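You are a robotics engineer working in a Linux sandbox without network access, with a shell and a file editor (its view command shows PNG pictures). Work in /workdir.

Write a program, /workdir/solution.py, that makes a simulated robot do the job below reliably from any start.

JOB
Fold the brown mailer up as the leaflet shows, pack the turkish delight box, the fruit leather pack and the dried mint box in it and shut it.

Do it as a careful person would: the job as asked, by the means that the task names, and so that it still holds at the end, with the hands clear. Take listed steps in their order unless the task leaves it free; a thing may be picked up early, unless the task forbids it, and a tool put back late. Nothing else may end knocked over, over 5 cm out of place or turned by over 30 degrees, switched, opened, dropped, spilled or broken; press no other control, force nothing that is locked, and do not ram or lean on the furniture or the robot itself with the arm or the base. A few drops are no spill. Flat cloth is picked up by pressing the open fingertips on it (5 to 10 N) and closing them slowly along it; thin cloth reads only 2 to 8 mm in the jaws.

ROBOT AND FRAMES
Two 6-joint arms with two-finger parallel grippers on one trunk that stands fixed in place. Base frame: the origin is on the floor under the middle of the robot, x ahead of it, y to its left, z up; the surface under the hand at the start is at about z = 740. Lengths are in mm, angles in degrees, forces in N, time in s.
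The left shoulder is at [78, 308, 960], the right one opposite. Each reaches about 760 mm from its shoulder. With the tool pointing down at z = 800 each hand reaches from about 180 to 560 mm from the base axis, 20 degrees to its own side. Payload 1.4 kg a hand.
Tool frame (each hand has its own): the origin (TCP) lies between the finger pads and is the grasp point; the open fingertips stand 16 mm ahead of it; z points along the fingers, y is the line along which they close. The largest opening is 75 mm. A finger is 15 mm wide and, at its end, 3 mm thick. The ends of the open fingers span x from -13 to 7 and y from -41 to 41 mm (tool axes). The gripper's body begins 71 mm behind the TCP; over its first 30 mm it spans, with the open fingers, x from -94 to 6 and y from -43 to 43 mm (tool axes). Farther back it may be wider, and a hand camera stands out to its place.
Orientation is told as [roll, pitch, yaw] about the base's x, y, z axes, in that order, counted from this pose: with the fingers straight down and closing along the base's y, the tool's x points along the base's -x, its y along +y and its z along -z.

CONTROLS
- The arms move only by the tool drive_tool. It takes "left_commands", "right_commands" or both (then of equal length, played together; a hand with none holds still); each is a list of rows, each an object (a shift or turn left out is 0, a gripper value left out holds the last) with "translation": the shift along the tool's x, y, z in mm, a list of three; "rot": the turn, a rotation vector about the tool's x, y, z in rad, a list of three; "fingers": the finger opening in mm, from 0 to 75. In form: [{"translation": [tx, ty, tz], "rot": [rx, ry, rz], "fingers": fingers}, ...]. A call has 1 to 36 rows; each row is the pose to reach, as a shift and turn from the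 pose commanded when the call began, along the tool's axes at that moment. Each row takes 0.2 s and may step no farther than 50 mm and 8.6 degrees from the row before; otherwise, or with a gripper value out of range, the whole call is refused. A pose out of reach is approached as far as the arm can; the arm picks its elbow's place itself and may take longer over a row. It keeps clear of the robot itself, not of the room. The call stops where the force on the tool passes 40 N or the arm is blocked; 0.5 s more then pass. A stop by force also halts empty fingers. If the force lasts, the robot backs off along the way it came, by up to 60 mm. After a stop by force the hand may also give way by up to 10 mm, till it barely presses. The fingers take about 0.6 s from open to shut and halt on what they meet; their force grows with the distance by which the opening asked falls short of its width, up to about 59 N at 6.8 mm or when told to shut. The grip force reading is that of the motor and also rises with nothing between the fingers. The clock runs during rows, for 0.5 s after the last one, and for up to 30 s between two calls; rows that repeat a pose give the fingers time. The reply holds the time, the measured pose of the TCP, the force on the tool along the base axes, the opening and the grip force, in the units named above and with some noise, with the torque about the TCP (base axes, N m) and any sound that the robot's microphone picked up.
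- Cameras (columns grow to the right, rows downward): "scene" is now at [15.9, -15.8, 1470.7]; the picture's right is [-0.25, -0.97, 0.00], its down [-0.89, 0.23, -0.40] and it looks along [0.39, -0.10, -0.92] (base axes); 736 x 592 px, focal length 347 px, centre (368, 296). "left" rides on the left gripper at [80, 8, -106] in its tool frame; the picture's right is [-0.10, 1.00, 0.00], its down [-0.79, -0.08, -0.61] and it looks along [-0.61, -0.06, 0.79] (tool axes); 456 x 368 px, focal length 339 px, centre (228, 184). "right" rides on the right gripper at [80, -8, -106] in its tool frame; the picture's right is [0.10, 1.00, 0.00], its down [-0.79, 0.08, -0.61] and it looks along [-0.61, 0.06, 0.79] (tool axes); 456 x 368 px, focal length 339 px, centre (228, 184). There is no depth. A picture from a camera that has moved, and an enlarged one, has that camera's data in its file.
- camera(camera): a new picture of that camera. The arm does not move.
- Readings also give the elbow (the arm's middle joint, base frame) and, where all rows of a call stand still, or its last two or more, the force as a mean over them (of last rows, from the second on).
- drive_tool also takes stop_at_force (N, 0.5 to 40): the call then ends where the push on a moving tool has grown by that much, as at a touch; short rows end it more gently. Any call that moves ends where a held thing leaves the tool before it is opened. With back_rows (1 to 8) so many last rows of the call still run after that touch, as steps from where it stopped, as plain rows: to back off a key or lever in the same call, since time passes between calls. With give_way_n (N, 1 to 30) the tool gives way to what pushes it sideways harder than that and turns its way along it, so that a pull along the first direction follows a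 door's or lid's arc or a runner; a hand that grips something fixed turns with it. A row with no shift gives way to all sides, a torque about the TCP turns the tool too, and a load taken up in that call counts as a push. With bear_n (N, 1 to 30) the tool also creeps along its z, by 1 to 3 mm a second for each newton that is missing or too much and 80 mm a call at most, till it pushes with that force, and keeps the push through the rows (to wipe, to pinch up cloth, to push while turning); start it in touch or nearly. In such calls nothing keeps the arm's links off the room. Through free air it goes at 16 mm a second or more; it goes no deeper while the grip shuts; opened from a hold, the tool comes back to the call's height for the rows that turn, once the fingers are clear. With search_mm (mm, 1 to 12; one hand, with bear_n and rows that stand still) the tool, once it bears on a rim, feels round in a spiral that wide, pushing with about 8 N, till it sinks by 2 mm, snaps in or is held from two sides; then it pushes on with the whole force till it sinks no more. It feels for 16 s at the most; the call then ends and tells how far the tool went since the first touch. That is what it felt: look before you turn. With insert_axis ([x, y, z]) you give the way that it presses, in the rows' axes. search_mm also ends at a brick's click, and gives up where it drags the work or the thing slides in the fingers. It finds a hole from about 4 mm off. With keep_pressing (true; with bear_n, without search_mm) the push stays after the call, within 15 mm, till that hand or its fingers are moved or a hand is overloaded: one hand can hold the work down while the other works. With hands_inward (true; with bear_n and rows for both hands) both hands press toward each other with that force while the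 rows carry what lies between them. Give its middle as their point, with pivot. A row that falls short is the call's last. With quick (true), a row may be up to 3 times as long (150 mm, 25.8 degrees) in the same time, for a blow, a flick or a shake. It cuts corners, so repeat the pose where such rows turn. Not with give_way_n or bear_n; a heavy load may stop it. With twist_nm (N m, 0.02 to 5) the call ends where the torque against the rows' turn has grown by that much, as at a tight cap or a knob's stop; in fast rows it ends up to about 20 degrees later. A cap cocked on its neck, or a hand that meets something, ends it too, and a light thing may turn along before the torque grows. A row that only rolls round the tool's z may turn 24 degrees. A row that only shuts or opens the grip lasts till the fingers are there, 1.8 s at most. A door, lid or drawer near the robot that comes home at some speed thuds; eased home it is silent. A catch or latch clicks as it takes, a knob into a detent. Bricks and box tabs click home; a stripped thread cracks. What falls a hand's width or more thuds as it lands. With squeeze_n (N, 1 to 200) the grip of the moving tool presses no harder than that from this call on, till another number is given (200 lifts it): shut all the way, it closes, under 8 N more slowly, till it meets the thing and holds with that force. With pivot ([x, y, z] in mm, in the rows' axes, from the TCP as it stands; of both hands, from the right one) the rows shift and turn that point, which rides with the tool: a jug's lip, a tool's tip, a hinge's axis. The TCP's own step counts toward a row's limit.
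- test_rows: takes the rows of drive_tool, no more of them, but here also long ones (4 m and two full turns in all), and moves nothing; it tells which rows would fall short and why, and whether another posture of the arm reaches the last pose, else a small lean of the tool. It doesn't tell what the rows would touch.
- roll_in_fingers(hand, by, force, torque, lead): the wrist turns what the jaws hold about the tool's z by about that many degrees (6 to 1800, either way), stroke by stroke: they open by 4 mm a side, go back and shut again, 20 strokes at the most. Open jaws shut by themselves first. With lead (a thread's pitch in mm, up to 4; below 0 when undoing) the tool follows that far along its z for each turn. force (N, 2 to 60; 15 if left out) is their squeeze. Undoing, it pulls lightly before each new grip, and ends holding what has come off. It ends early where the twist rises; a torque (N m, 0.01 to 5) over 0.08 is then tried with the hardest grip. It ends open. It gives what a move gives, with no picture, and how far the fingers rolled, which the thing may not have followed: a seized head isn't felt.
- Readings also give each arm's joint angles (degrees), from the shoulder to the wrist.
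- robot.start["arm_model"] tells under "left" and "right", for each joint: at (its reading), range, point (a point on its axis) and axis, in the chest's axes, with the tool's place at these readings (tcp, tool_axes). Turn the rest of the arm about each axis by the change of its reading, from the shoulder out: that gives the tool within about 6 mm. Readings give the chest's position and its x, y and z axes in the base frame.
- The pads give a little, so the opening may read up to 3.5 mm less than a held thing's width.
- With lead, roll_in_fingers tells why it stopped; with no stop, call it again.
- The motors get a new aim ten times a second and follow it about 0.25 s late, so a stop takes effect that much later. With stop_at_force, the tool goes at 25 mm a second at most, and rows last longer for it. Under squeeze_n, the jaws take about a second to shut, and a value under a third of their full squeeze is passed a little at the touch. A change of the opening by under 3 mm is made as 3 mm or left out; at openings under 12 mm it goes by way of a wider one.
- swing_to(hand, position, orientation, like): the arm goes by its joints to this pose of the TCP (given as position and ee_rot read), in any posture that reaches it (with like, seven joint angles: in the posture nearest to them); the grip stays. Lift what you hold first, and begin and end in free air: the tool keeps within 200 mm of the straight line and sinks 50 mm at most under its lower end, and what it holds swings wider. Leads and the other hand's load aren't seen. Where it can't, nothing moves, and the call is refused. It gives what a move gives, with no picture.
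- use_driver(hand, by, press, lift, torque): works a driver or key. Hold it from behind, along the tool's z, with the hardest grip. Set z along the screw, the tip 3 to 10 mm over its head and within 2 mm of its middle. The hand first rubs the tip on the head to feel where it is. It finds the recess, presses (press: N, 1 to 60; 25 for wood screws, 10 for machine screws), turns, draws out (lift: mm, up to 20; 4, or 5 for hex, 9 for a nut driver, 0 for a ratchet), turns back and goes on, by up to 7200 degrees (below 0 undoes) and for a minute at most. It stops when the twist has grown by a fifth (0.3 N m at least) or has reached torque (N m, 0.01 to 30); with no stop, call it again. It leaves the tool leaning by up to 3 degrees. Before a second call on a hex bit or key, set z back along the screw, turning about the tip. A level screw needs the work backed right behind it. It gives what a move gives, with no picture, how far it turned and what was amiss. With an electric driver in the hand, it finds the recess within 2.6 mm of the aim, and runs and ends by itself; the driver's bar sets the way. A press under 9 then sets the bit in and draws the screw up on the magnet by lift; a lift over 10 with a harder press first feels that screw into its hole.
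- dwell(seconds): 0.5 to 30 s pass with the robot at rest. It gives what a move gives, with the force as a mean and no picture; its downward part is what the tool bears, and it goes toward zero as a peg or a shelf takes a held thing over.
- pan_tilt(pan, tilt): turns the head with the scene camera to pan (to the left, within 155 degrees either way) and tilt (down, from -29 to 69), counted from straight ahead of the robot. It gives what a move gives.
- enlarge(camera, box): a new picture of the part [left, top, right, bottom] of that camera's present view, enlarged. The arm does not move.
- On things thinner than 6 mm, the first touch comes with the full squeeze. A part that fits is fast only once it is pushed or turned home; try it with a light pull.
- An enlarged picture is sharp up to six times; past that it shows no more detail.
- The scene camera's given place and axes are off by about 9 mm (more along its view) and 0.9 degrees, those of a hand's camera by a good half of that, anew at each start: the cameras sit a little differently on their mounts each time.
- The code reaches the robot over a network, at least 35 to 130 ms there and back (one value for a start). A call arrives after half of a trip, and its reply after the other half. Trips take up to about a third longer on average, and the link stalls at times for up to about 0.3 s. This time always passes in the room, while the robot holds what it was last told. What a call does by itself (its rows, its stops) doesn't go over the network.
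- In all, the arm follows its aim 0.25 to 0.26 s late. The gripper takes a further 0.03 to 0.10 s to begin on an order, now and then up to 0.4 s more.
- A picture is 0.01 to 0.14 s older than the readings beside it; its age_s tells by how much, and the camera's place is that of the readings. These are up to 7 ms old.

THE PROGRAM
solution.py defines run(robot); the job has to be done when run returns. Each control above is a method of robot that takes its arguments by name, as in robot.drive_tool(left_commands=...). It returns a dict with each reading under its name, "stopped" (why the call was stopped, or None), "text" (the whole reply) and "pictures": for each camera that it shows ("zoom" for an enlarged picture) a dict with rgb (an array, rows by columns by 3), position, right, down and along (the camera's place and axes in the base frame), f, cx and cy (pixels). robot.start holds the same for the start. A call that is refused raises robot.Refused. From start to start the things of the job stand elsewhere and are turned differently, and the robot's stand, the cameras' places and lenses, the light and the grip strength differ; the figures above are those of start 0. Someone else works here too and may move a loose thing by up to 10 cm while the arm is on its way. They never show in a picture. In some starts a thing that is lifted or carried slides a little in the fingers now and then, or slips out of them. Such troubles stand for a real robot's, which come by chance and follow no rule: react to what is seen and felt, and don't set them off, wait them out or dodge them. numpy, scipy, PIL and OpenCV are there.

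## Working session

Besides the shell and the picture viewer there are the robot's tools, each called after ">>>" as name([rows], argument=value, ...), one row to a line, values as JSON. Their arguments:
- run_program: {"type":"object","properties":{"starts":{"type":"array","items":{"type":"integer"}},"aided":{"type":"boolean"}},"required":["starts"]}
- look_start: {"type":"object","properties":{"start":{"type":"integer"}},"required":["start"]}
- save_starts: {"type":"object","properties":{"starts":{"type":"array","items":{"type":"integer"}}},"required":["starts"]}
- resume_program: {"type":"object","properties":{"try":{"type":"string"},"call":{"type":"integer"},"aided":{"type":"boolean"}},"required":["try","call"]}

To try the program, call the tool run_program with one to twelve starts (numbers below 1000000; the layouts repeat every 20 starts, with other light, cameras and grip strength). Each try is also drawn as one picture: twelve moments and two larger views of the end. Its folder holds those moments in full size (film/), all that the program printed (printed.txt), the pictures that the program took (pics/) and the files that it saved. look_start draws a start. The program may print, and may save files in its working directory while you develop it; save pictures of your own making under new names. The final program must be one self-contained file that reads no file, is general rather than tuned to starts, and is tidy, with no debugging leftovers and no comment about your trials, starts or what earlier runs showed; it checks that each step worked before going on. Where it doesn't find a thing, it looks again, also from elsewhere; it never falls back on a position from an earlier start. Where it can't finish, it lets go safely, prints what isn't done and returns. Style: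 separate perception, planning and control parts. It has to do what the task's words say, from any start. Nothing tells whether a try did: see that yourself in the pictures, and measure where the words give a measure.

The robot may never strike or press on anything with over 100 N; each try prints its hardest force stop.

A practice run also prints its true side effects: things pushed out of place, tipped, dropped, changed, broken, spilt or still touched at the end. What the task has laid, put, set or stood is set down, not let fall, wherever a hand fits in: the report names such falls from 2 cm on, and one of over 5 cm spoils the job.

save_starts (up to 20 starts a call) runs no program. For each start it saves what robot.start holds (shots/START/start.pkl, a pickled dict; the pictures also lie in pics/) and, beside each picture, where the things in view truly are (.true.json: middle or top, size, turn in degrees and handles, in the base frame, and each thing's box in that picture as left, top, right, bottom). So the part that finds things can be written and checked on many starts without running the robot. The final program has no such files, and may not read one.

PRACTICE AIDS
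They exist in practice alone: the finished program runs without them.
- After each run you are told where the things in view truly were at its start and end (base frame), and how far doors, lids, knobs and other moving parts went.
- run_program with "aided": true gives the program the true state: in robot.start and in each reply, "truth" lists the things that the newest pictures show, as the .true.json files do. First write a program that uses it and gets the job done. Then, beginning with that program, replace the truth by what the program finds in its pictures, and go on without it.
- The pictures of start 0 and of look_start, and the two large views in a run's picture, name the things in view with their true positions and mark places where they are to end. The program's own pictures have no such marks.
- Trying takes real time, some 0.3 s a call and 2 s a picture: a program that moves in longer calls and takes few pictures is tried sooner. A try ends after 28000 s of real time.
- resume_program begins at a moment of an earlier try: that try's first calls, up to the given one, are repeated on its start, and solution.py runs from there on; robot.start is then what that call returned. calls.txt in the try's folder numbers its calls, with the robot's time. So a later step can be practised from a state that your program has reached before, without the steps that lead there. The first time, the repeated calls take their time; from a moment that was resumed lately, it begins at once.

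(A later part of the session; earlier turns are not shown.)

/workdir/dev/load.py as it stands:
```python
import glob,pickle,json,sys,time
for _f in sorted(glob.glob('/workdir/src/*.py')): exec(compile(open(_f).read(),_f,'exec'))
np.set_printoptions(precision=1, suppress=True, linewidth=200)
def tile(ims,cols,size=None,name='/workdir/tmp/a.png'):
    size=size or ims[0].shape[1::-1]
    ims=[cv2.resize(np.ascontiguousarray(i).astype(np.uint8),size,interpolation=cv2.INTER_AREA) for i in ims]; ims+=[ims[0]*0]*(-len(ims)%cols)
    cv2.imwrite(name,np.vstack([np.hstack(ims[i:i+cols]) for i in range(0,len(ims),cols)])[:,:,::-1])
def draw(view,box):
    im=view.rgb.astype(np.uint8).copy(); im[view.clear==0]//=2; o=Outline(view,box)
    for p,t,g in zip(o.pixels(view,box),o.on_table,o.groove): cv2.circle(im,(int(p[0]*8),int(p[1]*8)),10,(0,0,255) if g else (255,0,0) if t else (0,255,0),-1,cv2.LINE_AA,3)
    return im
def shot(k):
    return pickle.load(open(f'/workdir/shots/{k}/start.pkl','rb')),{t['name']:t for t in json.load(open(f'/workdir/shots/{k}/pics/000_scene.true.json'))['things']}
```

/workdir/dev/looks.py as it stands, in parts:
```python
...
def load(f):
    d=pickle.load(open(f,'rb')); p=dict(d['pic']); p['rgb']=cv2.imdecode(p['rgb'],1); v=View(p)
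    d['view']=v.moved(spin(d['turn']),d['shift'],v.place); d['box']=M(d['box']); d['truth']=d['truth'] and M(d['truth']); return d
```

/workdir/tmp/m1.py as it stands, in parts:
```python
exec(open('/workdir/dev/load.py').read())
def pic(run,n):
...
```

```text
truly, at the start (base frame, mm): brown mailer middle [317.0, -238.0, 741.0], turned -83.0 degrees; turkish delight box middle [453.0, 137.0, 751.0], turned -158.0 degrees; brown mailer inside top [321.0, -238.0, 743.0], turned -83.0 degrees; fruit leather pack middle [398.0, -13.0, 749.0], turned 68.0 degrees; dried mint box middle [286.0, 123.0, 749.0], turned -118.0 degrees; brown mailer back wall middle [406.0, -228.0, 741.0], turned to -0.0 degrees (shut 90.0, open 0.0); brown mailer front wall middle [229.0, -248.0, 741.0], turned to 0.0 degrees (shut 90.0, open 0.0); brown mailer right back ear middle [418.0, -342.0, 741.0], turned to 0.0 degrees (shut 90.0, open 0.0); brown mailer left back ear middle [391.0, -114.0, 741.0], turned to 0.0 degrees (shut 90.0, open 0.0); brown mailer right outer wall middle [332.0, -363.0, 741.0], turned to -0.0 degrees (shut 90.0, open 0.0); brown mailer left outer wall middle [302.0, -113.0, 741.0], turned to -0.0 degrees (shut 90.0, open 0.0); brown mailer left inner wall middle [294.0, -42.0, 741.0], turned to 0.0 degrees (shut 90.0, open 0.0); brown mailer lid middle [492.0, -218.0, 741.0], turned to -0.0 degrees (shut 90.0, open 0.0); brown mailer right wall top middle [336.0, -399.0, 741.0], turned to 0.0 degrees (shut 90.0, open 0.0); brown mailer left wall top middle [298.0, -77.0, 741.0], turned to 0.0 degrees (shut 90.0, open 0.0); brown mailer right front ear middle [244.0, -363.0, 741.0], turned to -0.0 degrees (shut 90.0, open 0.0)
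truly, at the end (base frame, mm): dried mint box middle [392.0, -11.0, 792.0], turned 89.0 degrees; brown mailer right wall top middle [378.0, -102.0, 807.0], turned to 78.3 degrees (shut 90.0, open 0.0); brown mailer right outer wall middle [378.0, -105.0, 774.0], turned to 89.7 degrees (shut 90.0, open 0.0); brown mailer right inner wall middle [378.0, -98.0, 776.0], turned to 100.9 degrees (shut 90.0, open 0.0); brown mailer left wall top middle [379.0, 79.0, 807.0], turned to 83.4 degrees (shut 90.0, open 0.0); brown mailer right lid wing middle [380.0, -90.0, 780.0], turned to 99.3 degrees (shut 90.0, open 0.0)
truly, parts that move: brown mailer back wall turns from 90 (shut) to 0 (open) degrees: -0 at the start, -12.8 to 91.2 on the way, 91.2 at the end; brown mailer front wall turns from 90 (shut) to 0 (open) degrees: 0 at the start, 0 to 144.2 on the way, 89.3 at the end; brown mailer right back ear turns from 90 (shut) to 0 (open) degrees: 0 at the start, 0 to 125.8 on the way, 89.5 at the end; brown mailer left back ear turns from 90 (shut) to 0 (open) degrees: 0 at the start, 0 to 140.5 on the way, 89.5 at the end; brown mailer right outer wall turns from 90 (shut) to 0 (open) degrees: -0 at the start, -0.5 to 90.5 on the way, 89.7 at the end; brown mailer left outer wall turns from 90 (shut) to 0 (open) degrees: -0 at the start, -5.9 to 90.6 on the way, 89.6 at the end; brown mailer left inner wall turns from 90 (shut) to 0 (open) degrees: 0 at the start, 0 to 137.4 on the way, 95.9 at the end; brown mailer lid turns from 90 (shut) to 0 (open) degrees: -0 at the start, -22.3 to 91.4 on the way, 91.4 at the end
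The mailer is folded, packed and shut.

start 242: the program ran to its end; ended at 1361 s after 501 calls; force stops 0; side effects: none; picture: runs/142_start242/film.png
truly, at the start (base frame, mm): brown mailer middle [331.0, -126.0, 741.0], turned -108.0 degrees; turkish delight box middle [601.0, 68.0, 751.0], turned -82.0 degrees; brown mailer inside top [335.0, -127.0, 743.0], turned -108.0 degrees; fruit leather pack middle [485.0, 133.0, 749.0], turned -136.0 degrees; dried mint box middle [359.0, 171.0, 749.0], turned -12.0 degrees; brown mailer left inner wall middle [392.0, 62.0, 741.0], turned to 0.0 degrees (shut 90.0, open 0.0); brown mailer left front ear middle [283.0, 11.0, 741.0], turned to -0.0 degrees (shut 90.0, open 0.0); brown mailer left wall top middle [381.0, 28.0, 741.0], turned to 0.0 degrees (shut 90.0, open 0.0); brown mailer front wall middle [247.0, -98.0, 741.0], turned to 0.0 degrees (shut 90.0, open 0.0); brown mailer left outer wall middle [370.0, -6.0, 741.0], turned to -0.0 degrees (shut 90.0, open 0.0); brown mailer back wall middle [416.0, -153.0, 741.0], turned to -0.0 degrees (shut 90.0, open 0.0); brown mailer right outer wall middle [293.0, -246.0, 741.0], turned to -0.0 degrees (shut 90.0, open 0.0); brown mailer right front ear middle [213.0, -208.0, 741.0], turned to -0.0 degrees (shut 90.0, open 0.0); brown mailer right back ear middle [380.0, -262.0, 741.0], turned to 0.0 degrees (shut 90.0, open 0.0); brown mailer right wall top middle [282.0, -280.0, 741.0], turned to 0.0 degrees (shut 90.0, open 0.0); brown mailer left back ear middle [450.0, -43.0, 741.0], turned to 0.0 degrees (shut 90.0, open 0.0)
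truly, at the end (base frame, mm): dried mint box middle [384.0, -10.0, 792.0], turned 88.0 degrees; brown mailer right wall top middle [371.0, -93.0, 807.0], turned to 82.4 degrees (shut 90.0, open 0.0); brown mailer left wall top middle [378.0, 87.0, 807.0], turned to 84.8 degrees (shut 90.0, open 0.0); brown mailer right outer wall middle [371.0, -97.0, 774.0], turned to 89.6 degrees (shut 90.0, open 0.0); brown mailer left outer wall middle [378.0, 90.0, 774.0], turned to 89.6 degrees (shut 90.0, open 0.0); brown mailer right inner wall middle [371.0, -90.0, 775.0], turned to 97.0 degrees (shut 90.0, open 0.0); brown mailer right lid wing middle [373.0, -81.0, 780.0], turned to 99.5 degrees (shut 90.0, open 0.0); brown mailer left inner wall middle [378.0, 83.0, 775.0], turned to 94.6 degrees (shut 90.0, open 0.0); brown mailer left lid wing middle [379.0, 75.0, 781.0], turned to 99.5 degrees (shut 90.0, open 0.0)
truly, parts that move: brown mailer left inner wall turns from 90 (shut) to 0 (open) degrees: 0 at the start, 0 to 123.1 on the way, 94.6 at the end; brown mailer left front ear turns from 90 (shut) to 0 (open) degrees: -0 at the start, -16.6 to 137.5 on the way, 89.5 at the end; brown mailer left wall top turns from 90 (shut) to 0 (open) degrees: 0 at the start, 0 to 86.2 on the way, 84.8 at the end; brown mailer front wall turns from 90 (shut) to 0 (open) degrees: 0 at the start, 0 to 144 on the way, 89.3 at the end; brown mailer left outer wall turns from 90 (shut) to 0 (open) degrees: -0 at the start, -4.3 to 90.5 on the way, 89.6 at the end; brown mailer back wall turns from 90 (shut) to 0 (open) degrees: -0 at the start, -6.1 to 91.2 on the way, 90.9 at the end; brown mailer right outer wall turns from 90 (shut) to 0 (open) degrees: -0 at the start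, -0.9 to 90.5 on the way, 89.6 at the end; brown mailer right front ear turns from 90 (shut) to 0 (open) degrees: -0 at the start, -16.6 to 138.2 on the way, 89.5 at the end
The mailer is folded, packed and shut.

start 244: the program ran to its end; ended at 1389 s after 518 calls; force stops 0; side effects: none; picture: runs/142_start244/film.png
truly, at the start (base frame, mm): brown mailer middle [312.0, -175.0, 741.0], turned -127.0 degrees; turkish delight box middle [341.0, 176.0, 751.0], turned -136.0 degrees; brown mailer inside top [315.0, -178.0, 743.0], turned -127.0 degrees; fruit leather pack middle [511.0, 46.0, 749.0], turned -30.0 degrees; dried mint box middle [500.0, 186.0, 749.0], turned -21.0 degrees; brown mailer front wall middle [241.0, -122.0, 741.0], turned to 0.0 degrees (shut 90.0, open 0.0); brown mailer left outer wall middle [388.0, -75.0, 741.0], turned to -0.0 degrees (shut 90.0, open 0.0); brown mailer left front ear middle [312.0, -31.0, 741.0], turned to -0.0 degrees (shut 90.0, open 0.0); brown mailer back wall middle [383.0, -230.0, 741.0], turned to -0.0 degrees (shut 90.0, open 0.0); brown mailer left wall top middle [410.0, -47.0, 741.0], turned to 0.0 degrees (shut 90.0, open 0.0); brown mailer left back ear middle [451.0, -137.0, 741.0], turned to 0.0 degrees (shut 90.0, open 0.0); brown mailer right front ear middle [172.0, -214.0, 741.0], turned to -0.0 degrees (shut 90.0, open 0.0); brown mailer right outer wall middle [235.0, -276.0, 741.0], turned to -0.0 degrees (shut 90.0, open 0.0); brown mailer left inner wall middle [431.0, -19.0, 741.0], turned to 0.0 degrees (shut 90.0, open 0.0); brown mailer right back ear middle [312.0, -320.0, 741.0], turned to 0.0 degrees (shut 90.0, open 0.0); brown mailer right wall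 top middle [214.0, -304.0, 741.0], turned to 0.0 degrees (shut 90.0, open 0.0)
truly, at the end (base frame, mm): dried mint box middle [399.0, -8.0, 792.0], turned 90.0 degrees; brown mailer right wall top middle [388.0, -100.0, 807.0], turned to 79.3 degrees (shut 90.0, open 0.0); brown mailer left wall top middle [391.0, 80.0, 807.0], turned to 78.4 degrees (shut 90.0, open 0.0); brown mailer right outer wall middle [388.0, -104.0, 774.0], turned to 89.7 degrees (shut 90.0, open 0.0); brown mailer right inner wall middle [388.0, -97.0, 776.0], turned to 100.0 degrees (shut 90.0, open 0.0); brown mailer right lid wing middle [389.0, -88.0, 780.0], turned to 99.6 degrees (shut 90.0, open 0.0); brown mailer left outer wall middle [391.0, 83.0, 774.0], turned to 89.7 degrees (shut 90.0, open 0.0); brown mailer left inner wall middle [391.0, 76.0, 776.0], turned to 100.8 degrees (shut 90.0, open 0.0)
truly, parts that move: brown mailer front wall turns from 90 (shut) to 0 (open) degrees: 0 at the start, 0 to 144.2 on the way, 89.2 at the end; brown mailer left outer wall turns from 90 (shut) to 0 (open) degrees: -0 at the start, -5.6 to 90.5 on the way, 89.7 at the end; brown mailer left front ear turns from 90 (shut) to 0 (open) degrees: -0 at the start, -16.9 to 137.6 on the way, 89.5 at the end; brown mailer back wall turns from 90 (shut) to 0 (open) degrees: -0 at the start, -7.9 to 91.2 on the way, 91.2 at the end; brown mailer left wall top turns from 90 (shut) to 0 (open) degrees: 0 at the start, -0.1 to 79.9 on the way, 78.4 at the end; brown mailer left back ear turns from 90 (shut) to 0 (open) degrees: 0 at the start, 0 to 121.5 on the way, 89.5 at the end; brown mailer right front ear turns from 90 (shut) to 0 (open) degrees: -0 at the start, -16.9 to 137.4 on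 the way, 89.5 at the end; brown mailer right outer wall turns from 90 (shut) to 0 (open) degrees: -0 at the start, -0 to 91.2 on the way, 89.7 at the end
The mailer is folded, packed and shut.

start 247: the program ran to its end; ended at 1293 s after 468 calls; force stops 0; side effects: none; picture: runs/142_start247/film.png
truly, at the start (base frame, mm): brown mailer middle [322.0, -32.0, 741.0], turned -76.0 degrees; turkish delight box middle [512.0, 265.0, 751.0], turned 23.0 degrees; brown mailer inside top [326.0, -31.0, 743.0], turned -76.0 degrees; fruit leather pack middle [563.0, 176.0, 749.0], turned 8.0 degrees; dried mint box middle [366.0, 329.0, 749.0], turned 113.0 degrees; brown mailer front wall middle [236.0, -53.0, 741.0], turned to 0.0 degrees (shut 90.0, open 0.0); brown mailer right front ear middle [265.0, -165.0, 741.0], turned to -0.0 degrees (shut 90.0, open 0.0); brown mailer left front ear middle [210.0, 59.0, 741.0], turned to -0.0 degrees (shut 90.0, open 0.0); brown mailer left inner wall middle [276.0, 159.0, 741.0], turned to 0.0 degrees (shut 90.0, open 0.0); brown mailer right outer wall middle [352.0, -155.0, 741.0], turned to -0.0 degrees (shut 90.0, open 0.0); brown mailer left outer wall middle [293.0, 90.0, 741.0], turned to -0.0 degrees (shut 90.0, open 0.0); brown mailer back wall middle [409.0, -11.0, 741.0], turned to -0.0 degrees (shut 90.0, open 0.0); brown mailer right wall top middle [361.0, -189.0, 741.0], turned to 0.0 degrees (shut 90.0, open 0.0); brown mailer left wall top middle [284.0, 125.0, 741.0], turned to 0.0 degrees (shut 90.0, open 0.0); brown mailer left back ear middle [380.0, 100.0, 741.0], turned to 0.0 degrees (shut 90.0, open 0.0); brown mailer right back ear middle [435.0, -123.0, 741.0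], turned to 0.0 degrees (shut 90.0, open 0.0)
truly, at the end (base frame, mm): dried mint box middle [397.0, -4.0, 792.0], turned 90.0 degrees; brown mailer right wall top middle [385.0, -92.0, 807.0], turned to 82.4 degrees (shut 90.0, open 0.0); brown mailer left wall top middle [383.0, 89.0, 807.0], turned to 88.9 degrees (shut 90.0, open 0.0); brown mailer left outer wall middle [383.0, 92.0, 774.0], turned to 89.6 degrees (shut 90.0, open 0.0); brown mailer right outer wall middle [385.0, -95.0, 774.0], turned to 89.6 degrees (shut 90.0, open 0.0); brown mailer right inner wall middle [385.0, -88.0, 775.0], turned to 96.9 degrees (shut 90.0, open 0.0); brown mailer left inner wall middle [383.0, 85.0, 775.0], turned to 90.5 degrees (shut 90.0, open 0.0); brown mailer right lid wing middle [386.0, -79.0, 780.0], turned to 99.3 degrees (shut 90.0, open 0.0); brown mailer left lid wing middle [385.0, 77.0, 781.0], turned to 99.9 degrees (shut 90.0, open 0.0)
truly, parts that move: brown mailer front wall turns from 90 (shut) to 0 (open) degrees: 0 at the start, 0 to 145.4 on the way, 89.3 at the end; brown mailer right front ear turns from 90 (shut) to 0 (open) degrees: -0 at the start, -20.1 to 138.8 on the way, 89.5 at the end; brown mailer left front ear turns from 90 (shut) to 0 (open) degrees: -0 at the start, -20.1 to 138.5 on the way, 89.5 at the end; brown mailer left inner wall turns from 90 (shut) to 0 (open) degrees: 0 at the start, 0 to 122.8 on the way, 90.5 at the end; brown mailer right outer wall turns from 90 (shut) to 0 (open) degrees: -0 at the start, -0 to 90.5 on the way, 89.6 at the end; brown mailer left outer wall turns from 90 (shut) to 0 (open) degrees: -0 at the start, -5.6 to 90.5 on the way, 89.6 at the end; brown mailer back wall turns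 from 90 (shut) to 0 (open) degrees: -0 at the start, -12.8 to 91.2 on the way, 91.2 at the end; brown mailer right wall top turns from 90 (shut) to 0 (open) degrees: 0 at the start, -0.1 to 83.9 on the way, 82.4 at the end
The mailer is folded, packed and shut.

start 251: the program ran to its end; ended at 1425 s after 539 calls; force stops 0; side effects: none; picture: runs/142_start251/film.png
truly, at the start (base frame, mm): brown mailer middle [384.0, -187.0, 741.0], turned -77.0 degrees; turkish delight box middle [514.0, 52.0, 751.0], turned 96.0 degrees; brown mailer inside top [387.0, -186.0, 743.0], turned -77.0 degrees; fruit leather pack middle [399.0, 99.0, 749.0], turned 0.0 degrees; dried mint box middle [499.0, 158.0, 749.0], turned -159.0 degrees; brown mailer front wall middle [297.0, -207.0, 741.0], turned to 0.0 degrees (shut 90.0, open 0.0); brown mailer left front ear middle [272.0, -95.0, 741.0], turned to -0.0 degrees (shut 90.0, open 0.0); brown mailer left outer wall middle [355.0, -64.0, 741.0], turned to -0.0 degrees (shut 90.0, open 0.0); brown mailer left inner wall middle [339.0, 5.0, 741.0], turned to 0.0 degrees (shut 90.0, open 0.0); brown mailer left wall top middle [347.0, -29.0, 741.0], turned to 0.0 degrees (shut 90.0, open 0.0); brown mailer right front ear middle [324.0, -319.0, 741.0], turned to -0.0 degrees (shut 90.0, open 0.0); brown mailer back wall middle [470.0, -167.0, 741.0], turned to -0.0 degrees (shut 90.0, open 0.0); brown mailer left back ear middle [443.0, -55.0, 741.0], turned to 0.0 degrees (shut 90.0, open 0.0); brown mailer right outer wall middle [412.0, -310.0, 741.0], turned to -0.0 degrees (shut 90.0, open 0.0); brown mailer right wall top middle [420.0, -345.0, 741.0], turned to 0.0 degrees (shut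 90.0, open 0.0); brown mailer right back ear middle [495.0, -279.0, 741.0], turned to 0.0 degrees (shut 90.0, open 0.0)
truly, at the end (base frame, mm): turkish delight box middle [389.0, -16.0, 754.0], turned 88.0 degrees; fruit leather pack middle [394.0, -4.0, 774.0], turned 89.0 degrees; dried mint box middle [395.0, -8.0, 792.0], turned -92.0 degrees; brown mailer right wall top middle [377.0, -101.0, 807.0], turned to 78.7 degrees (shut 90.0, open 0.0); brown mailer right outer wall middle [377.0, -104.0, 774.0], turned to 89.7 degrees (shut 90.0, open 0.0); brown mailer left wall top middle [386.0, 79.0, 807.0], turned to 88.5 degrees (shut 90.0, open 0.0); brown mailer right inner wall middle [377.0, -97.0, 776.0], turned to 100.5 degrees (shut 90.0, open 0.0); brown mailer right lid wing middle [379.0, -89.0, 780.0], turned to 99.2 degrees (shut 90.0, open 0.0)
truly, parts that move: brown mailer front wall turns from 90 (shut) to 0 (open) degrees: 0 at the start, 0 to 148 on the way, 89.3 at the end; brown mailer left front ear turns from 90 (shut) to 0 (open) degrees: -0 at the start, -27.5 to 137.8 on the way, 89.5 at the end; brown mailer left outer wall turns from 90 (shut) to 0 (open) degrees: -0 at the start, -4.9 to 90.5 on the way, 89.6 at the end; brown mailer left inner wall turns from 90 (shut) to 0 (open) degrees: 0 at the start, 0 to 122.8 on the way, 90.8 at the end; brown mailer left wall top turns from 90 (shut) to 0 (open) degrees: 0 at the start, -0.1 to 89.8 on the way, 88.5 at the end; brown mailer right front ear turns from 90 (shut) to 0 (open) degrees: -0 at the start, -27.5 to 137 on the way, 89.5 at the end; brown mailer back wall turns from 90 (shut) to 0 (open) degrees: -0 at the start, -6.4 to 91.2 on the way, 91 at the end; brown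 mailer left back ear turns from 90 (shut) to 0 (open) degrees: 0 at the start, 0 to 123 on the way, 89.5 at the end
Could not pack the fruit leather pack: the fruit leather pack has slipped out of the fingers.
Could not pack the dried mint box: the dried mint box has slipped out of the fingers.
The mailer is folded, packed and shut.

start 252: the program ran to its end; ended at 1450 s after 519 calls; force stops 1, the hardest at 41 N; side effects: none; picture: runs/142_start252/film.png
truly, at the start (base frame, mm): brown mailer middle [237.0, -238.0, 741.0], turned -112.0 degrees; turkish delight box middle [369.0, 126.0, 751.0], turned 159.0 degrees; brown mailer inside top [241.0, -239.0, 743.0], turned -112.0 degrees; fruit leather pack middle [442.0, 6.0, 749.0], turned 48.0 degrees; dried mint box middle [494.0, 162.0, 749.0], turned -136.0 degrees; brown mailer back wall middle [320.0, -271.0, 741.0], turned to -0.0 degrees (shut 90.0, open 0.0); brown mailer left back ear middle [362.0, -164.0, 741.0], turned to 0.0 degrees (shut 90.0, open 0.0); brown mailer lid middle [401.0, -304.0, 741.0], turned to -0.0 degrees (shut 90.0, open 0.0); brown mailer left outer wall middle [284.0, -121.0, 741.0], turned to -0.0 degrees (shut 90.0, open 0.0); brown mailer left lid wing middle [441.0, -206.0, 741.0], turned to 0.0 degrees (shut 90.0, open 0.0); brown mailer left wall top middle [298.0, -88.0, 741.0], turned to 0.0 degrees (shut 90.0, open 0.0); brown mailer right back ear middle [276.0, -377.0, 741.0], turned to 0.0 degrees (shut 90.0, open 0.0); brown mailer left inner wall middle [311.0, -55.0, 741.0], turned to 0.0 degrees (shut 90.0, open 0.0); brown mailer front wall middle [155.0, -205.0, 741.0], turned to 0.0 degrees (shut 90.0, open 0.0);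 brown mailer left front ear middle [199.0, -99.0, 741.0], turned to -0.0 degrees (shut 90.0, open 0.0); brown mailer right lid wing middle [362.0, -402.0, 741.0], turned to 0.0 degrees (shut 90.0, open 0.0)
truly, at the end (base frame, mm): dried mint box middle [395.0, -11.0, 792.0], turned 89.0 degrees; brown mailer right wall top middle [387.0, -104.0, 807.0], turned to 78.5 degrees (shut 90.0, open 0.0); brown mailer left wall top middle [389.0, 77.0, 807.0], turned to 80.8 degrees (shut 90.0, open 0.0); brown mailer right outer wall middle [387.0, -107.0, 774.0], turned to 89.7 degrees (shut 90.0, open 0.0); brown mailer right inner wall middle [387.0, -100.0, 776.0], turned to 100.8 degrees (shut 90.0, open 0.0); brown mailer right lid wing middle [389.0, -91.0, 780.0], turned to 99.6 degrees (shut 90.0, open 0.0)
truly, parts that move: brown mailer back wall turns from 90 (shut) to 0 (open) degrees: -0 at the start, -11.1 to 91.2 on the way, 91.2 at the end; brown mailer left back ear turns from 90 (shut) to 0 (open) degrees: 0 at the start, 0 to 123.1 on the way, 89.5 at the end; brown mailer lid turns from 90 (shut) to 0 (open) degrees: -0 at the start, -21.9 to 91.3 on the way, 91.3 at the end; brown mailer left outer wall turns from 90 (shut) to 0 (open) degrees: -0 at the start, -6.8 to 90.5 on the way, 89.6 at the end; brown mailer left lid wing turns from 90 (shut) to 0 (open) degrees: 0 at the start, 0 to 172 on the way, 99.8 at the end; brown mailer left wall top turns from 90 (shut) to 0 (open) degrees: 0 at the start, -0.1 to 82 on the way, 80.8 at the end; brown mailer right back ear turns from 90 (shut) to 0 (open) degrees: 0 at the start, 0 to 119.5 on the way, 89.5 at the end; brown mailer left inner wall turns from 90 (shut) to 0 (open) degrees: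 0 at the start, 0 to 122.4 on the way, 98.5 at the end
The mailer is folded, packed and shut.

start 254: the program ran to its end; ended at 1882 s after 719 calls; force stops 0; side effects: none; picture: runs/142_start254/film.png
truly, at the start (base frame, mm): brown mailer middle [281.0, -52.0, 741.0], turned -116.0 degrees; turkish delight box middle [480.0, 289.0, 751.0], turned 172.0 degrees; brown mailer inside top [284.0, -54.0, 743.0], turned -116.0 degrees; fruit leather pack middle [480.0, 106.0, 749.0], turned -180.0 degrees; dried mint box middle [213.0, 181.0, 749.0], turned -116.0 degrees; brown mailer front wall middle [201.0, -13.0, 741.0], turned to 0.0 degrees (shut 90.0, open 0.0); brown mailer back wall middle [361.0, -91.0, 741.0], turned to -0.0 degrees (shut 90.0, open 0.0); brown mailer left outer wall middle [336.0, 61.0, 741.0], turned to -0.0 degrees (shut 90.0, open 0.0); brown mailer right outer wall middle [225.0, -165.0, 741.0], turned to -0.0 degrees (shut 90.0, open 0.0); brown mailer left front ear middle [253.0, 90.0, 741.0], turned to -0.0 degrees (shut 90.0, open 0.0); brown mailer left back ear middle [410.0, 13.0, 741.0], turned to 0.0 degrees (shut 90.0, open 0.0); brown mailer left inner wall middle [368.0, 125.0, 741.0], turned to 0.0 degrees (shut 90.0, open 0.0); brown mailer right back ear middle [309.0, -194.0, 741.0], turned to 0.0 degrees (shut 90.0, open 0.0); brown mailer left wall top middle [352.0, 93.0, 741.0], turned to 0.0 degrees (shut 90.0, open 0.0); brown mailer right wall top middle [210.0, -197.0, 741.0], turned to 0.0 degrees (shut 90.0, open 0.0); brown mailer lid middle [439.0, -130.0, 741.0], turned to -0.0 degrees (shut 90.0, open 0.0)
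truly, at the end (base frame, mm): dried mint box middle [394.0, 1.0, 792.0], turned -91.0 degrees; brown mailer right wall top middle [383.0, -92.0, 807.0], turned to 85.2 degrees (shut 90.0, open 0.0); brown mailer left wall top middle [385.0, 88.0, 807.0], turned to 78.9 degrees (shut 90.0, open 0.0); brown mailer right outer wall middle [383.0, -95.0, 774.0], turned to 89.6 degrees (shut 90.0, open 0.0); brown mailer right inner wall middle [383.0, -88.0, 775.0], turned to 94.2 degrees (shut 90.0, open 0.0); brown mailer right lid wing middle [385.0, -80.0, 780.0], turned to 99.5 degrees (shut 90.0, open 0.0); brown mailer left outer wall middle [385.0, 92.0, 774.0], turned to 89.7 degrees (shut 90.0, open 0.0)
truly, parts that move: brown mailer front wall turns from 90 (shut) to 0 (open) degrees: 0 at the start, 0 to 146.5 on the way, 89.3 at the end; brown mailer back wall turns from 90 (shut) to 0 (open) degrees: -0 at the start, -12.5 to 91.3 on the way, 91.2 at the end; brown mailer left outer wall turns from 90 (shut) to 0 (open) degrees: -0 at the start, -5.3 to 90.5 on the way, 89.7 at the end; brown mailer right outer wall turns from 90 (shut) to 0 (open) degrees: -0 at the start, -0 to 92 on the way, 89.6 at the end; brown mailer left front ear turns from 90 (shut) to 0 (open) degrees: -0 at the start, -22.9 to 138.1 on the way, 89.5 at the end; brown mailer left back ear turns from 90 (shut) to 0 (open) degrees: 0 at the start, 0 to 126.8 on the way, 89.5 at the end; brown mailer left inner wall turns from 90 (shut) to 0 (open) degrees: 0 at the start, 0 to 124.6 on the way, 100.3 at the end; brown mailer right back ear turns from 90 (shut) to 0 (open) degrees: 0 at the start, 0 to 120.6 on the way, 89.5 at the end
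Could not put the things aside: the dried mint box has slipped out of the fingers.
Could not crease the left side: the left hand has missed the card.
Could not pack the turkish delight box: the turkish delight box has slipped out of the fingers.
Could not pack the fruit leather pack: the fruit leather pack has slipped out of the fingers.
The mailer is folded, packed and shut.

start 256: the program ran to its end; ended at 1386 s after 504 calls; force stops 0; side effects: none; picture: runs/142_start256/film.png
truly, at the start (base frame, mm): brown mailer middle [322.0, -262.0, 741.0], turned -67.0 degrees; turkish delight box middle [467.0, 237.0, 751.0], turned 82.0 degrees; brown mailer inside top [326.0, -260.0, 743.0], turned -67.0 degrees; fruit leather pack middle [276.0, 155.0, 749.0], turned 66.0 degrees; dried mint box middle [341.0, 26.0, 749.0], turned -75.0 degrees; brown mailer back wall middle [405.0, -227.0, 741.0], turned to -0.0 degrees (shut 90.0, open 0.0); brown mailer left back ear middle [359.0, -122.0, 741.0], turned to 0.0 degrees (shut 90.0, open 0.0); brown mailer left outer wall middle [274.0, -146.0, 741.0], turned to -0.0 degrees (shut 90.0, open 0.0); brown mailer left wall top middle [260.0, -113.0, 741.0], turned to 0.0 degrees (shut 90.0, open 0.0); brown mailer left inner wall middle [246.0, -80.0, 741.0], turned to 0.0 degrees (shut 90.0, open 0.0); brown mailer front wall middle [241.0, -296.0, 741.0], turned to 0.0 degrees (shut 90.0, open 0.0); brown mailer left front ear middle [197.0, -190.0, 741.0], turned to -0.0 degrees (shut 90.0, open 0.0); brown mailer lid middle [485.0, -194.0, 741.0], turned to -0.0 degrees (shut 90.0, open 0.0); brown mailer left lid wing middle [444.0, -96.0, 741.0], turned to 0.0 degrees (shut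 90.0, open 0.0); brown mailer right back ear middle [448.0, -334.0, 741.0], turned to 0.0 degrees (shut 90.0, open 0.0); brown mailer right outer wall middle [371.0, -378.0, 741.0], turned to -0.0 degrees (shut 90.0, open 0.0)
truly, at the end (base frame, mm): dried mint box middle [400.0, -3.0, 792.0], turned 88.0 degrees; brown mailer right wall top middle [387.0, -89.0, 807.0], turned to 79.8 degrees (shut 90.0, open 0.0); brown mailer left wall top middle [391.0, 91.0, 807.0], turned to 79.7 degrees (shut 90.0, open 0.0); brown mailer right outer wall middle [387.0, -93.0, 774.0], turned to 89.7 degrees (shut 90.0, open 0.0); brown mailer right inner wall middle [387.0, -85.0, 776.0], turned to 99.5 degrees (shut 90.0, open 0.0); brown mailer left outer wall middle [391.0, 94.0, 774.0], turned to 89.7 degrees (shut 90.0, open 0.0); brown mailer right lid wing middle [388.0, -77.0, 780.0], turned to 99.7 degrees (shut 90.0, open 0.0); brown mailer left inner wall middle [391.0, 87.0, 776.0], turned to 99.5 degrees (shut 90.0, open 0.0); brown mailer left lid wing middle [392.0, 79.0, 781.0], turned to 99.5 degrees (shut 90.0, open 0.0)
truly, parts that move: brown mailer back wall turns from 90 (shut) to 0 (open) degrees: -0 at the start, -11.9 to 91.2 on the way, 91.2 at the end; brown mailer left back ear turns from 90 (shut) to 0 (open) degrees: 0 at the start, 0 to 124.3 on the way, 89.5 at the end; brown mailer left outer wall turns from 90 (shut) to 0 (open) degrees: -0 at the start, -4.2 to 90.5 on the way, 89.7 at the end; brown mailer left wall top turns from 90 (shut) to 0 (open) degrees: 0 at the start, 0 to 81.3 on the way, 79.7 at the end; brown mailer left inner wall turns from 90 (shut) to 0 (open) degrees: 0 at the start, 0 to 122.9 on the way, 99.5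 at the end; brown mailer front wall turns from 90 (shut) to 0 (open) degrees: 0 at the start, -0.1 to 144.4 on the way, 89.3 at the end; brown mailer left front ear turns from 90 (shut) to 0 (open) degrees: -0 at the start, -17.7 to 138.7 on the way, 89.5 at the end; brown mailer lid turns from 90 (shut) to 0 (open) degrees: -0 at the start, -13.5 to 91.4 on the way, 91.4 at the end
The mailer is folded, packed and shut.

start 259: the program ran to its end; ended at 1343 s after 503 calls; force stops 0; side effects: none; picture: runs/142_start259/film.png
truly, at the start (base frame, mm): brown mailer middle [280.0, -77.0, 741.0], turned -86.0 degrees; turkish delight box middle [512.0, 194.0, 751.0], turned 132.0 degrees; brown mailer inside top [284.0, -76.0, 743.0], turned -86.0 degrees; fruit leather pack middle [415.0, 312.0, 749.0], turned -57.0 degrees; dried mint box middle [253.0, 246.0, 749.0], turned 36.0 degrees; brown mailer left outer wall middle [272.0, 49.0, 741.0], turned to -0.0 degrees (shut 90.0, open 0.0); brown mailer left front ear middle [185.0, 32.0, 741.0], turned to -0.0 degrees (shut 90.0, open 0.0); brown mailer left wall top middle [269.0, 85.0, 741.0], turned to 0.0 degrees (shut 90.0, open 0.0); brown mailer front wall middle [191.0, -82.0, 741.0], turned to 0.0 degrees (shut 90.0, open 0.0); brown mailer left back ear middle [360.0, 44.0, 741.0], turned to 0.0 degrees (shut 90.0, open 0.0); brown mailer back wall middle [369.0, -71.0, 741.0], turned to -0.0 degrees (shut 90.0, open 0.0); brown mailer left inner wall middle [267.0, 120.0, 741.0], turned to 0.0 degrees (shut 90.0, open 0.0); brown mailer left lid wing middle [449.0, 41.0, 741.0], turned to 0.0 degrees (shut 90.0, open 0.0); brown mailer right outer wall middle [288.0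, -202.0, 741.0], turned to -0.0 degrees (shut 90.0, open 0.0); brown mailer lid middle [456.0, -65.0, 741.0], turned to -0.0 degrees (shut 90.0, open 0.0); brown mailer right front ear middle [200.0, -197.0, 741.0], turned to -0.0 degrees (shut 90.0, open 0.0)
truly, at the end (base frame, mm): dried mint box middle [396.0, 0.0, 792.0], turned 87.0 degrees; brown mailer left wall top middle [391.0, 90.0, 807.0], turned to 79.5 degrees (shut 90.0, open 0.0); brown mailer right wall top middle [384.0, -90.0, 807.0], turned to 86.2 degrees (shut 90.0, open 0.0); brown mailer left outer wall middle [391.0, 94.0, 774.0], turned to 89.7 degrees (shut 90.0, open 0.0); brown mailer left inner wall middle [391.0, 86.0, 776.0], turned to 99.8 degrees (shut 90.0, open 0.0); brown mailer left lid wing middle [392.0, 78.0, 780.0], turned to 99.3 degrees (shut 90.0, open 0.0); brown mailer right outer wall middle [384.0, -93.0, 774.0], turned to 89.6 degrees (shut 90.0, open 0.0); brown mailer right inner wall middle [384.0, -86.0, 775.0], turned to 93.1 degrees (shut 90.0, open 0.0); brown mailer right lid wing middle [386.0, -78.0, 780.0], turned to 99.3 degrees (shut 90.0, open 0.0)
truly, parts that move: brown mailer left outer wall turns from 90 (shut) to 0 (open) degrees: -0 at the start, -6.9 to 90.5 on the way, 89.7 at the end; brown mailer left front ear turns from 90 (shut) to 0 (open) degrees: -0 at the start, -16.2 to 138.9 on the way, 89.5 at the end; brown mailer left wall top turns from 90 (shut) to 0 (open) degrees: 0 at the start, -0.1 to 80.7 on the way, 79.5 at the end; brown mailer front wall turns from 90 (shut) to 0 (open) degrees: 0 at the start, 0 to 143.9 on the way, 89.3 at the end; brown mailer left back ear turns from 90 (shut) to 0 (open) degrees: 0 at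 the start, 0 to 121.9 on the way, 89.5 at the end; brown mailer back wall turns from 90 (shut) to 0 (open) degrees: -0 at the start, -6.8 to 91.2 on the way, 91.2 at the end; brown mailer left inner wall turns from 90 (shut) to 0 (open) degrees: 0 at the start, 0 to 122.8 on the way, 99.8 at the end; brown mailer left lid wing turns from 90 (shut) to 0 (open) degrees: 0 at the start, 0 to 172 on the way, 99.3 at the end
The mailer is folded, packed and shut.
```

```bash
cd /workdir; cmp solution.py tmp/solution_142.py && echo same; python - <<'E'
exec(open('/workdir/dev/load.py').read())
ims=[]
for d in sorted(glob.glob('runs/142_start*')):
    im=cv2.imread(sorted(glob.glob(d+'/pics/*_zoom.png'))[-1])[:,:,::-1].copy(); h,w=im.shape[:2]
    im=im[h//5:h*9//10,w//6:w*5//6].copy(); cv2.putText(im,d[-3:],(8,34),0,1.1,(255,0,0),3); ims.append(im)
tile(ims,4,(400,336))
E
ls runs/142_start254/film; grep -n -i "stop\|thud\|force" runs/142_start252/calls.txt | head
```

```text
same
00_0s.png
01_67s.png
02_111s.png
03_206s.png
04_308s.png
05_490s.png
06_692s.png
07_948s.png
08_1123s.png
09_1392s.png
10_1568s.png
11_1882s.png
```

View /workdir/tmp/a.png

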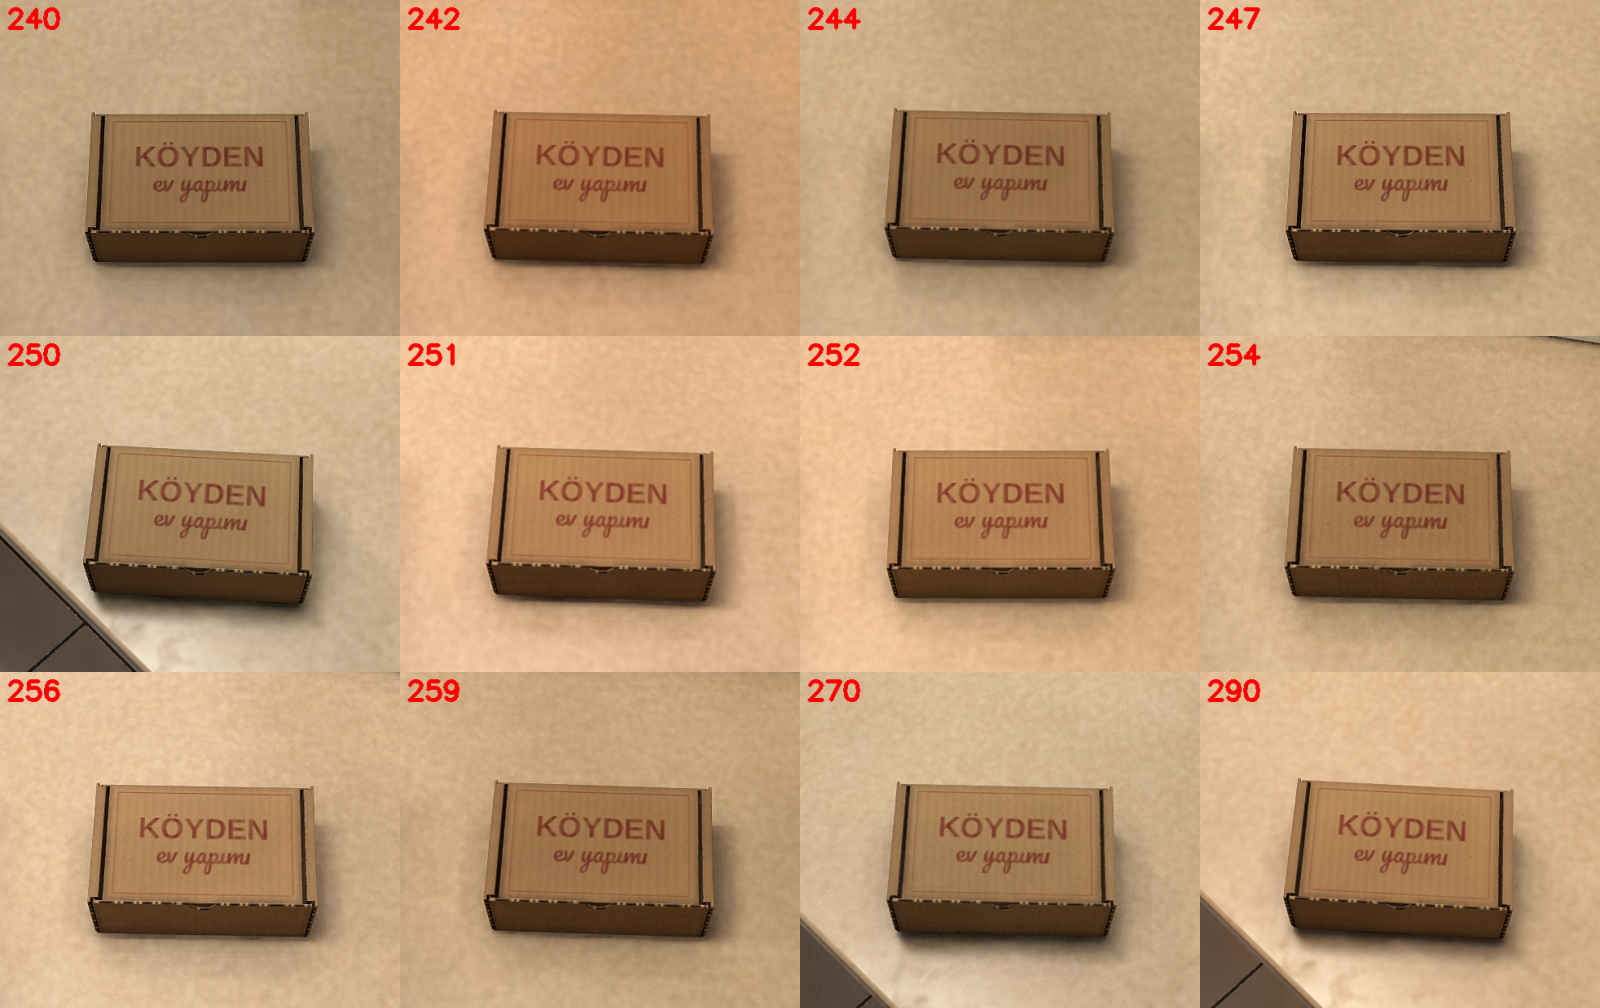

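View /workdir/runs/142_start254/film.png

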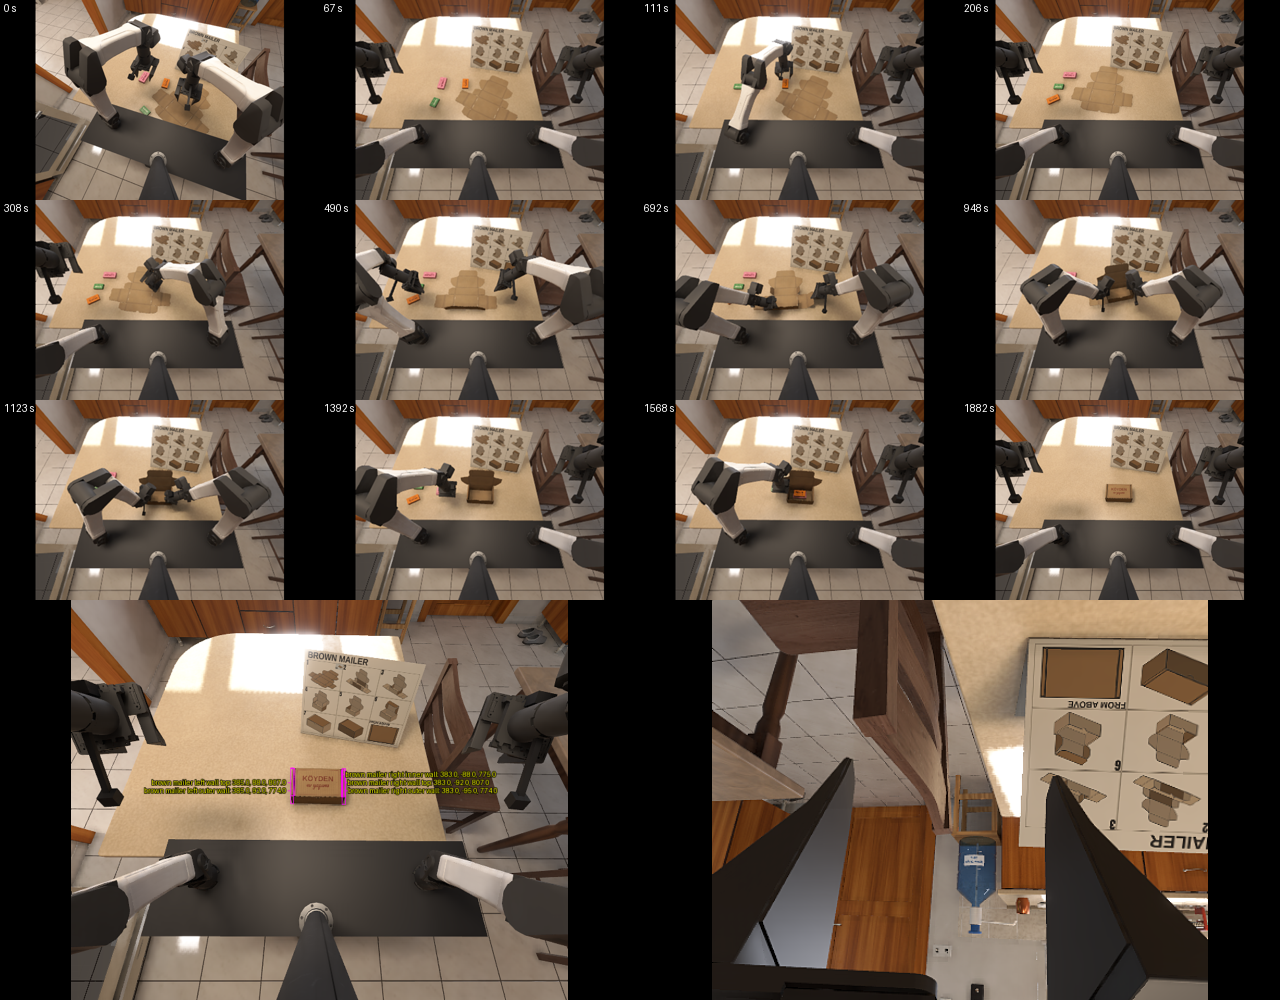

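```bash
cd /workdir; python -m py_compile solution.py && echo compiles; cmp solution.py runs/142_start259/solution.py && echo "same file as tried"; grep -n -i "open(\|pickle\|truth\|imwrite\|imread\|\.save\|debug\|TODO" solution.py; grep -n "^import\|^from\|^# ====" solution.py; grep -c "slipped" runs/142_*/printed.txt | grep -v ":0"; tail -12 solution.py
```

```text
compiles
same file as tried
6:import copy
7:import itertools
8:import re
9:from collections import namedtuple
10:from contextlib import contextmanager
12:import cv2
13:import numpy as np
14:from scipy.ndimage import gaussian_filter1d
15:from scipy.optimize import least_squares
16:from scipy.spatial.transform import Rotation
29:# ================================================================== geometry
93:# ================================================================ the mailer
199:# =================================================================== control
444:# ================================================================ perception
1004:# ================================================================== planning
1407:# =================================================================== the job
runs/142_start250/printed.txt:1
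runs/142_start251/printed.txt:2
runs/142_start254/printed.txt:3
            raise Failure('the lid stands ajar')


def run(robot):
    job = Job(robot)
    steps = job.steps()
    for number, step in enumerate(steps):
        if not job.attempt(step):
            print('Not done: %s.' % '; '.join(step.name for step in steps[number:]))
            return
    job.park(*HANDS)
    print('The mailer is folded, packed and shut.')
```

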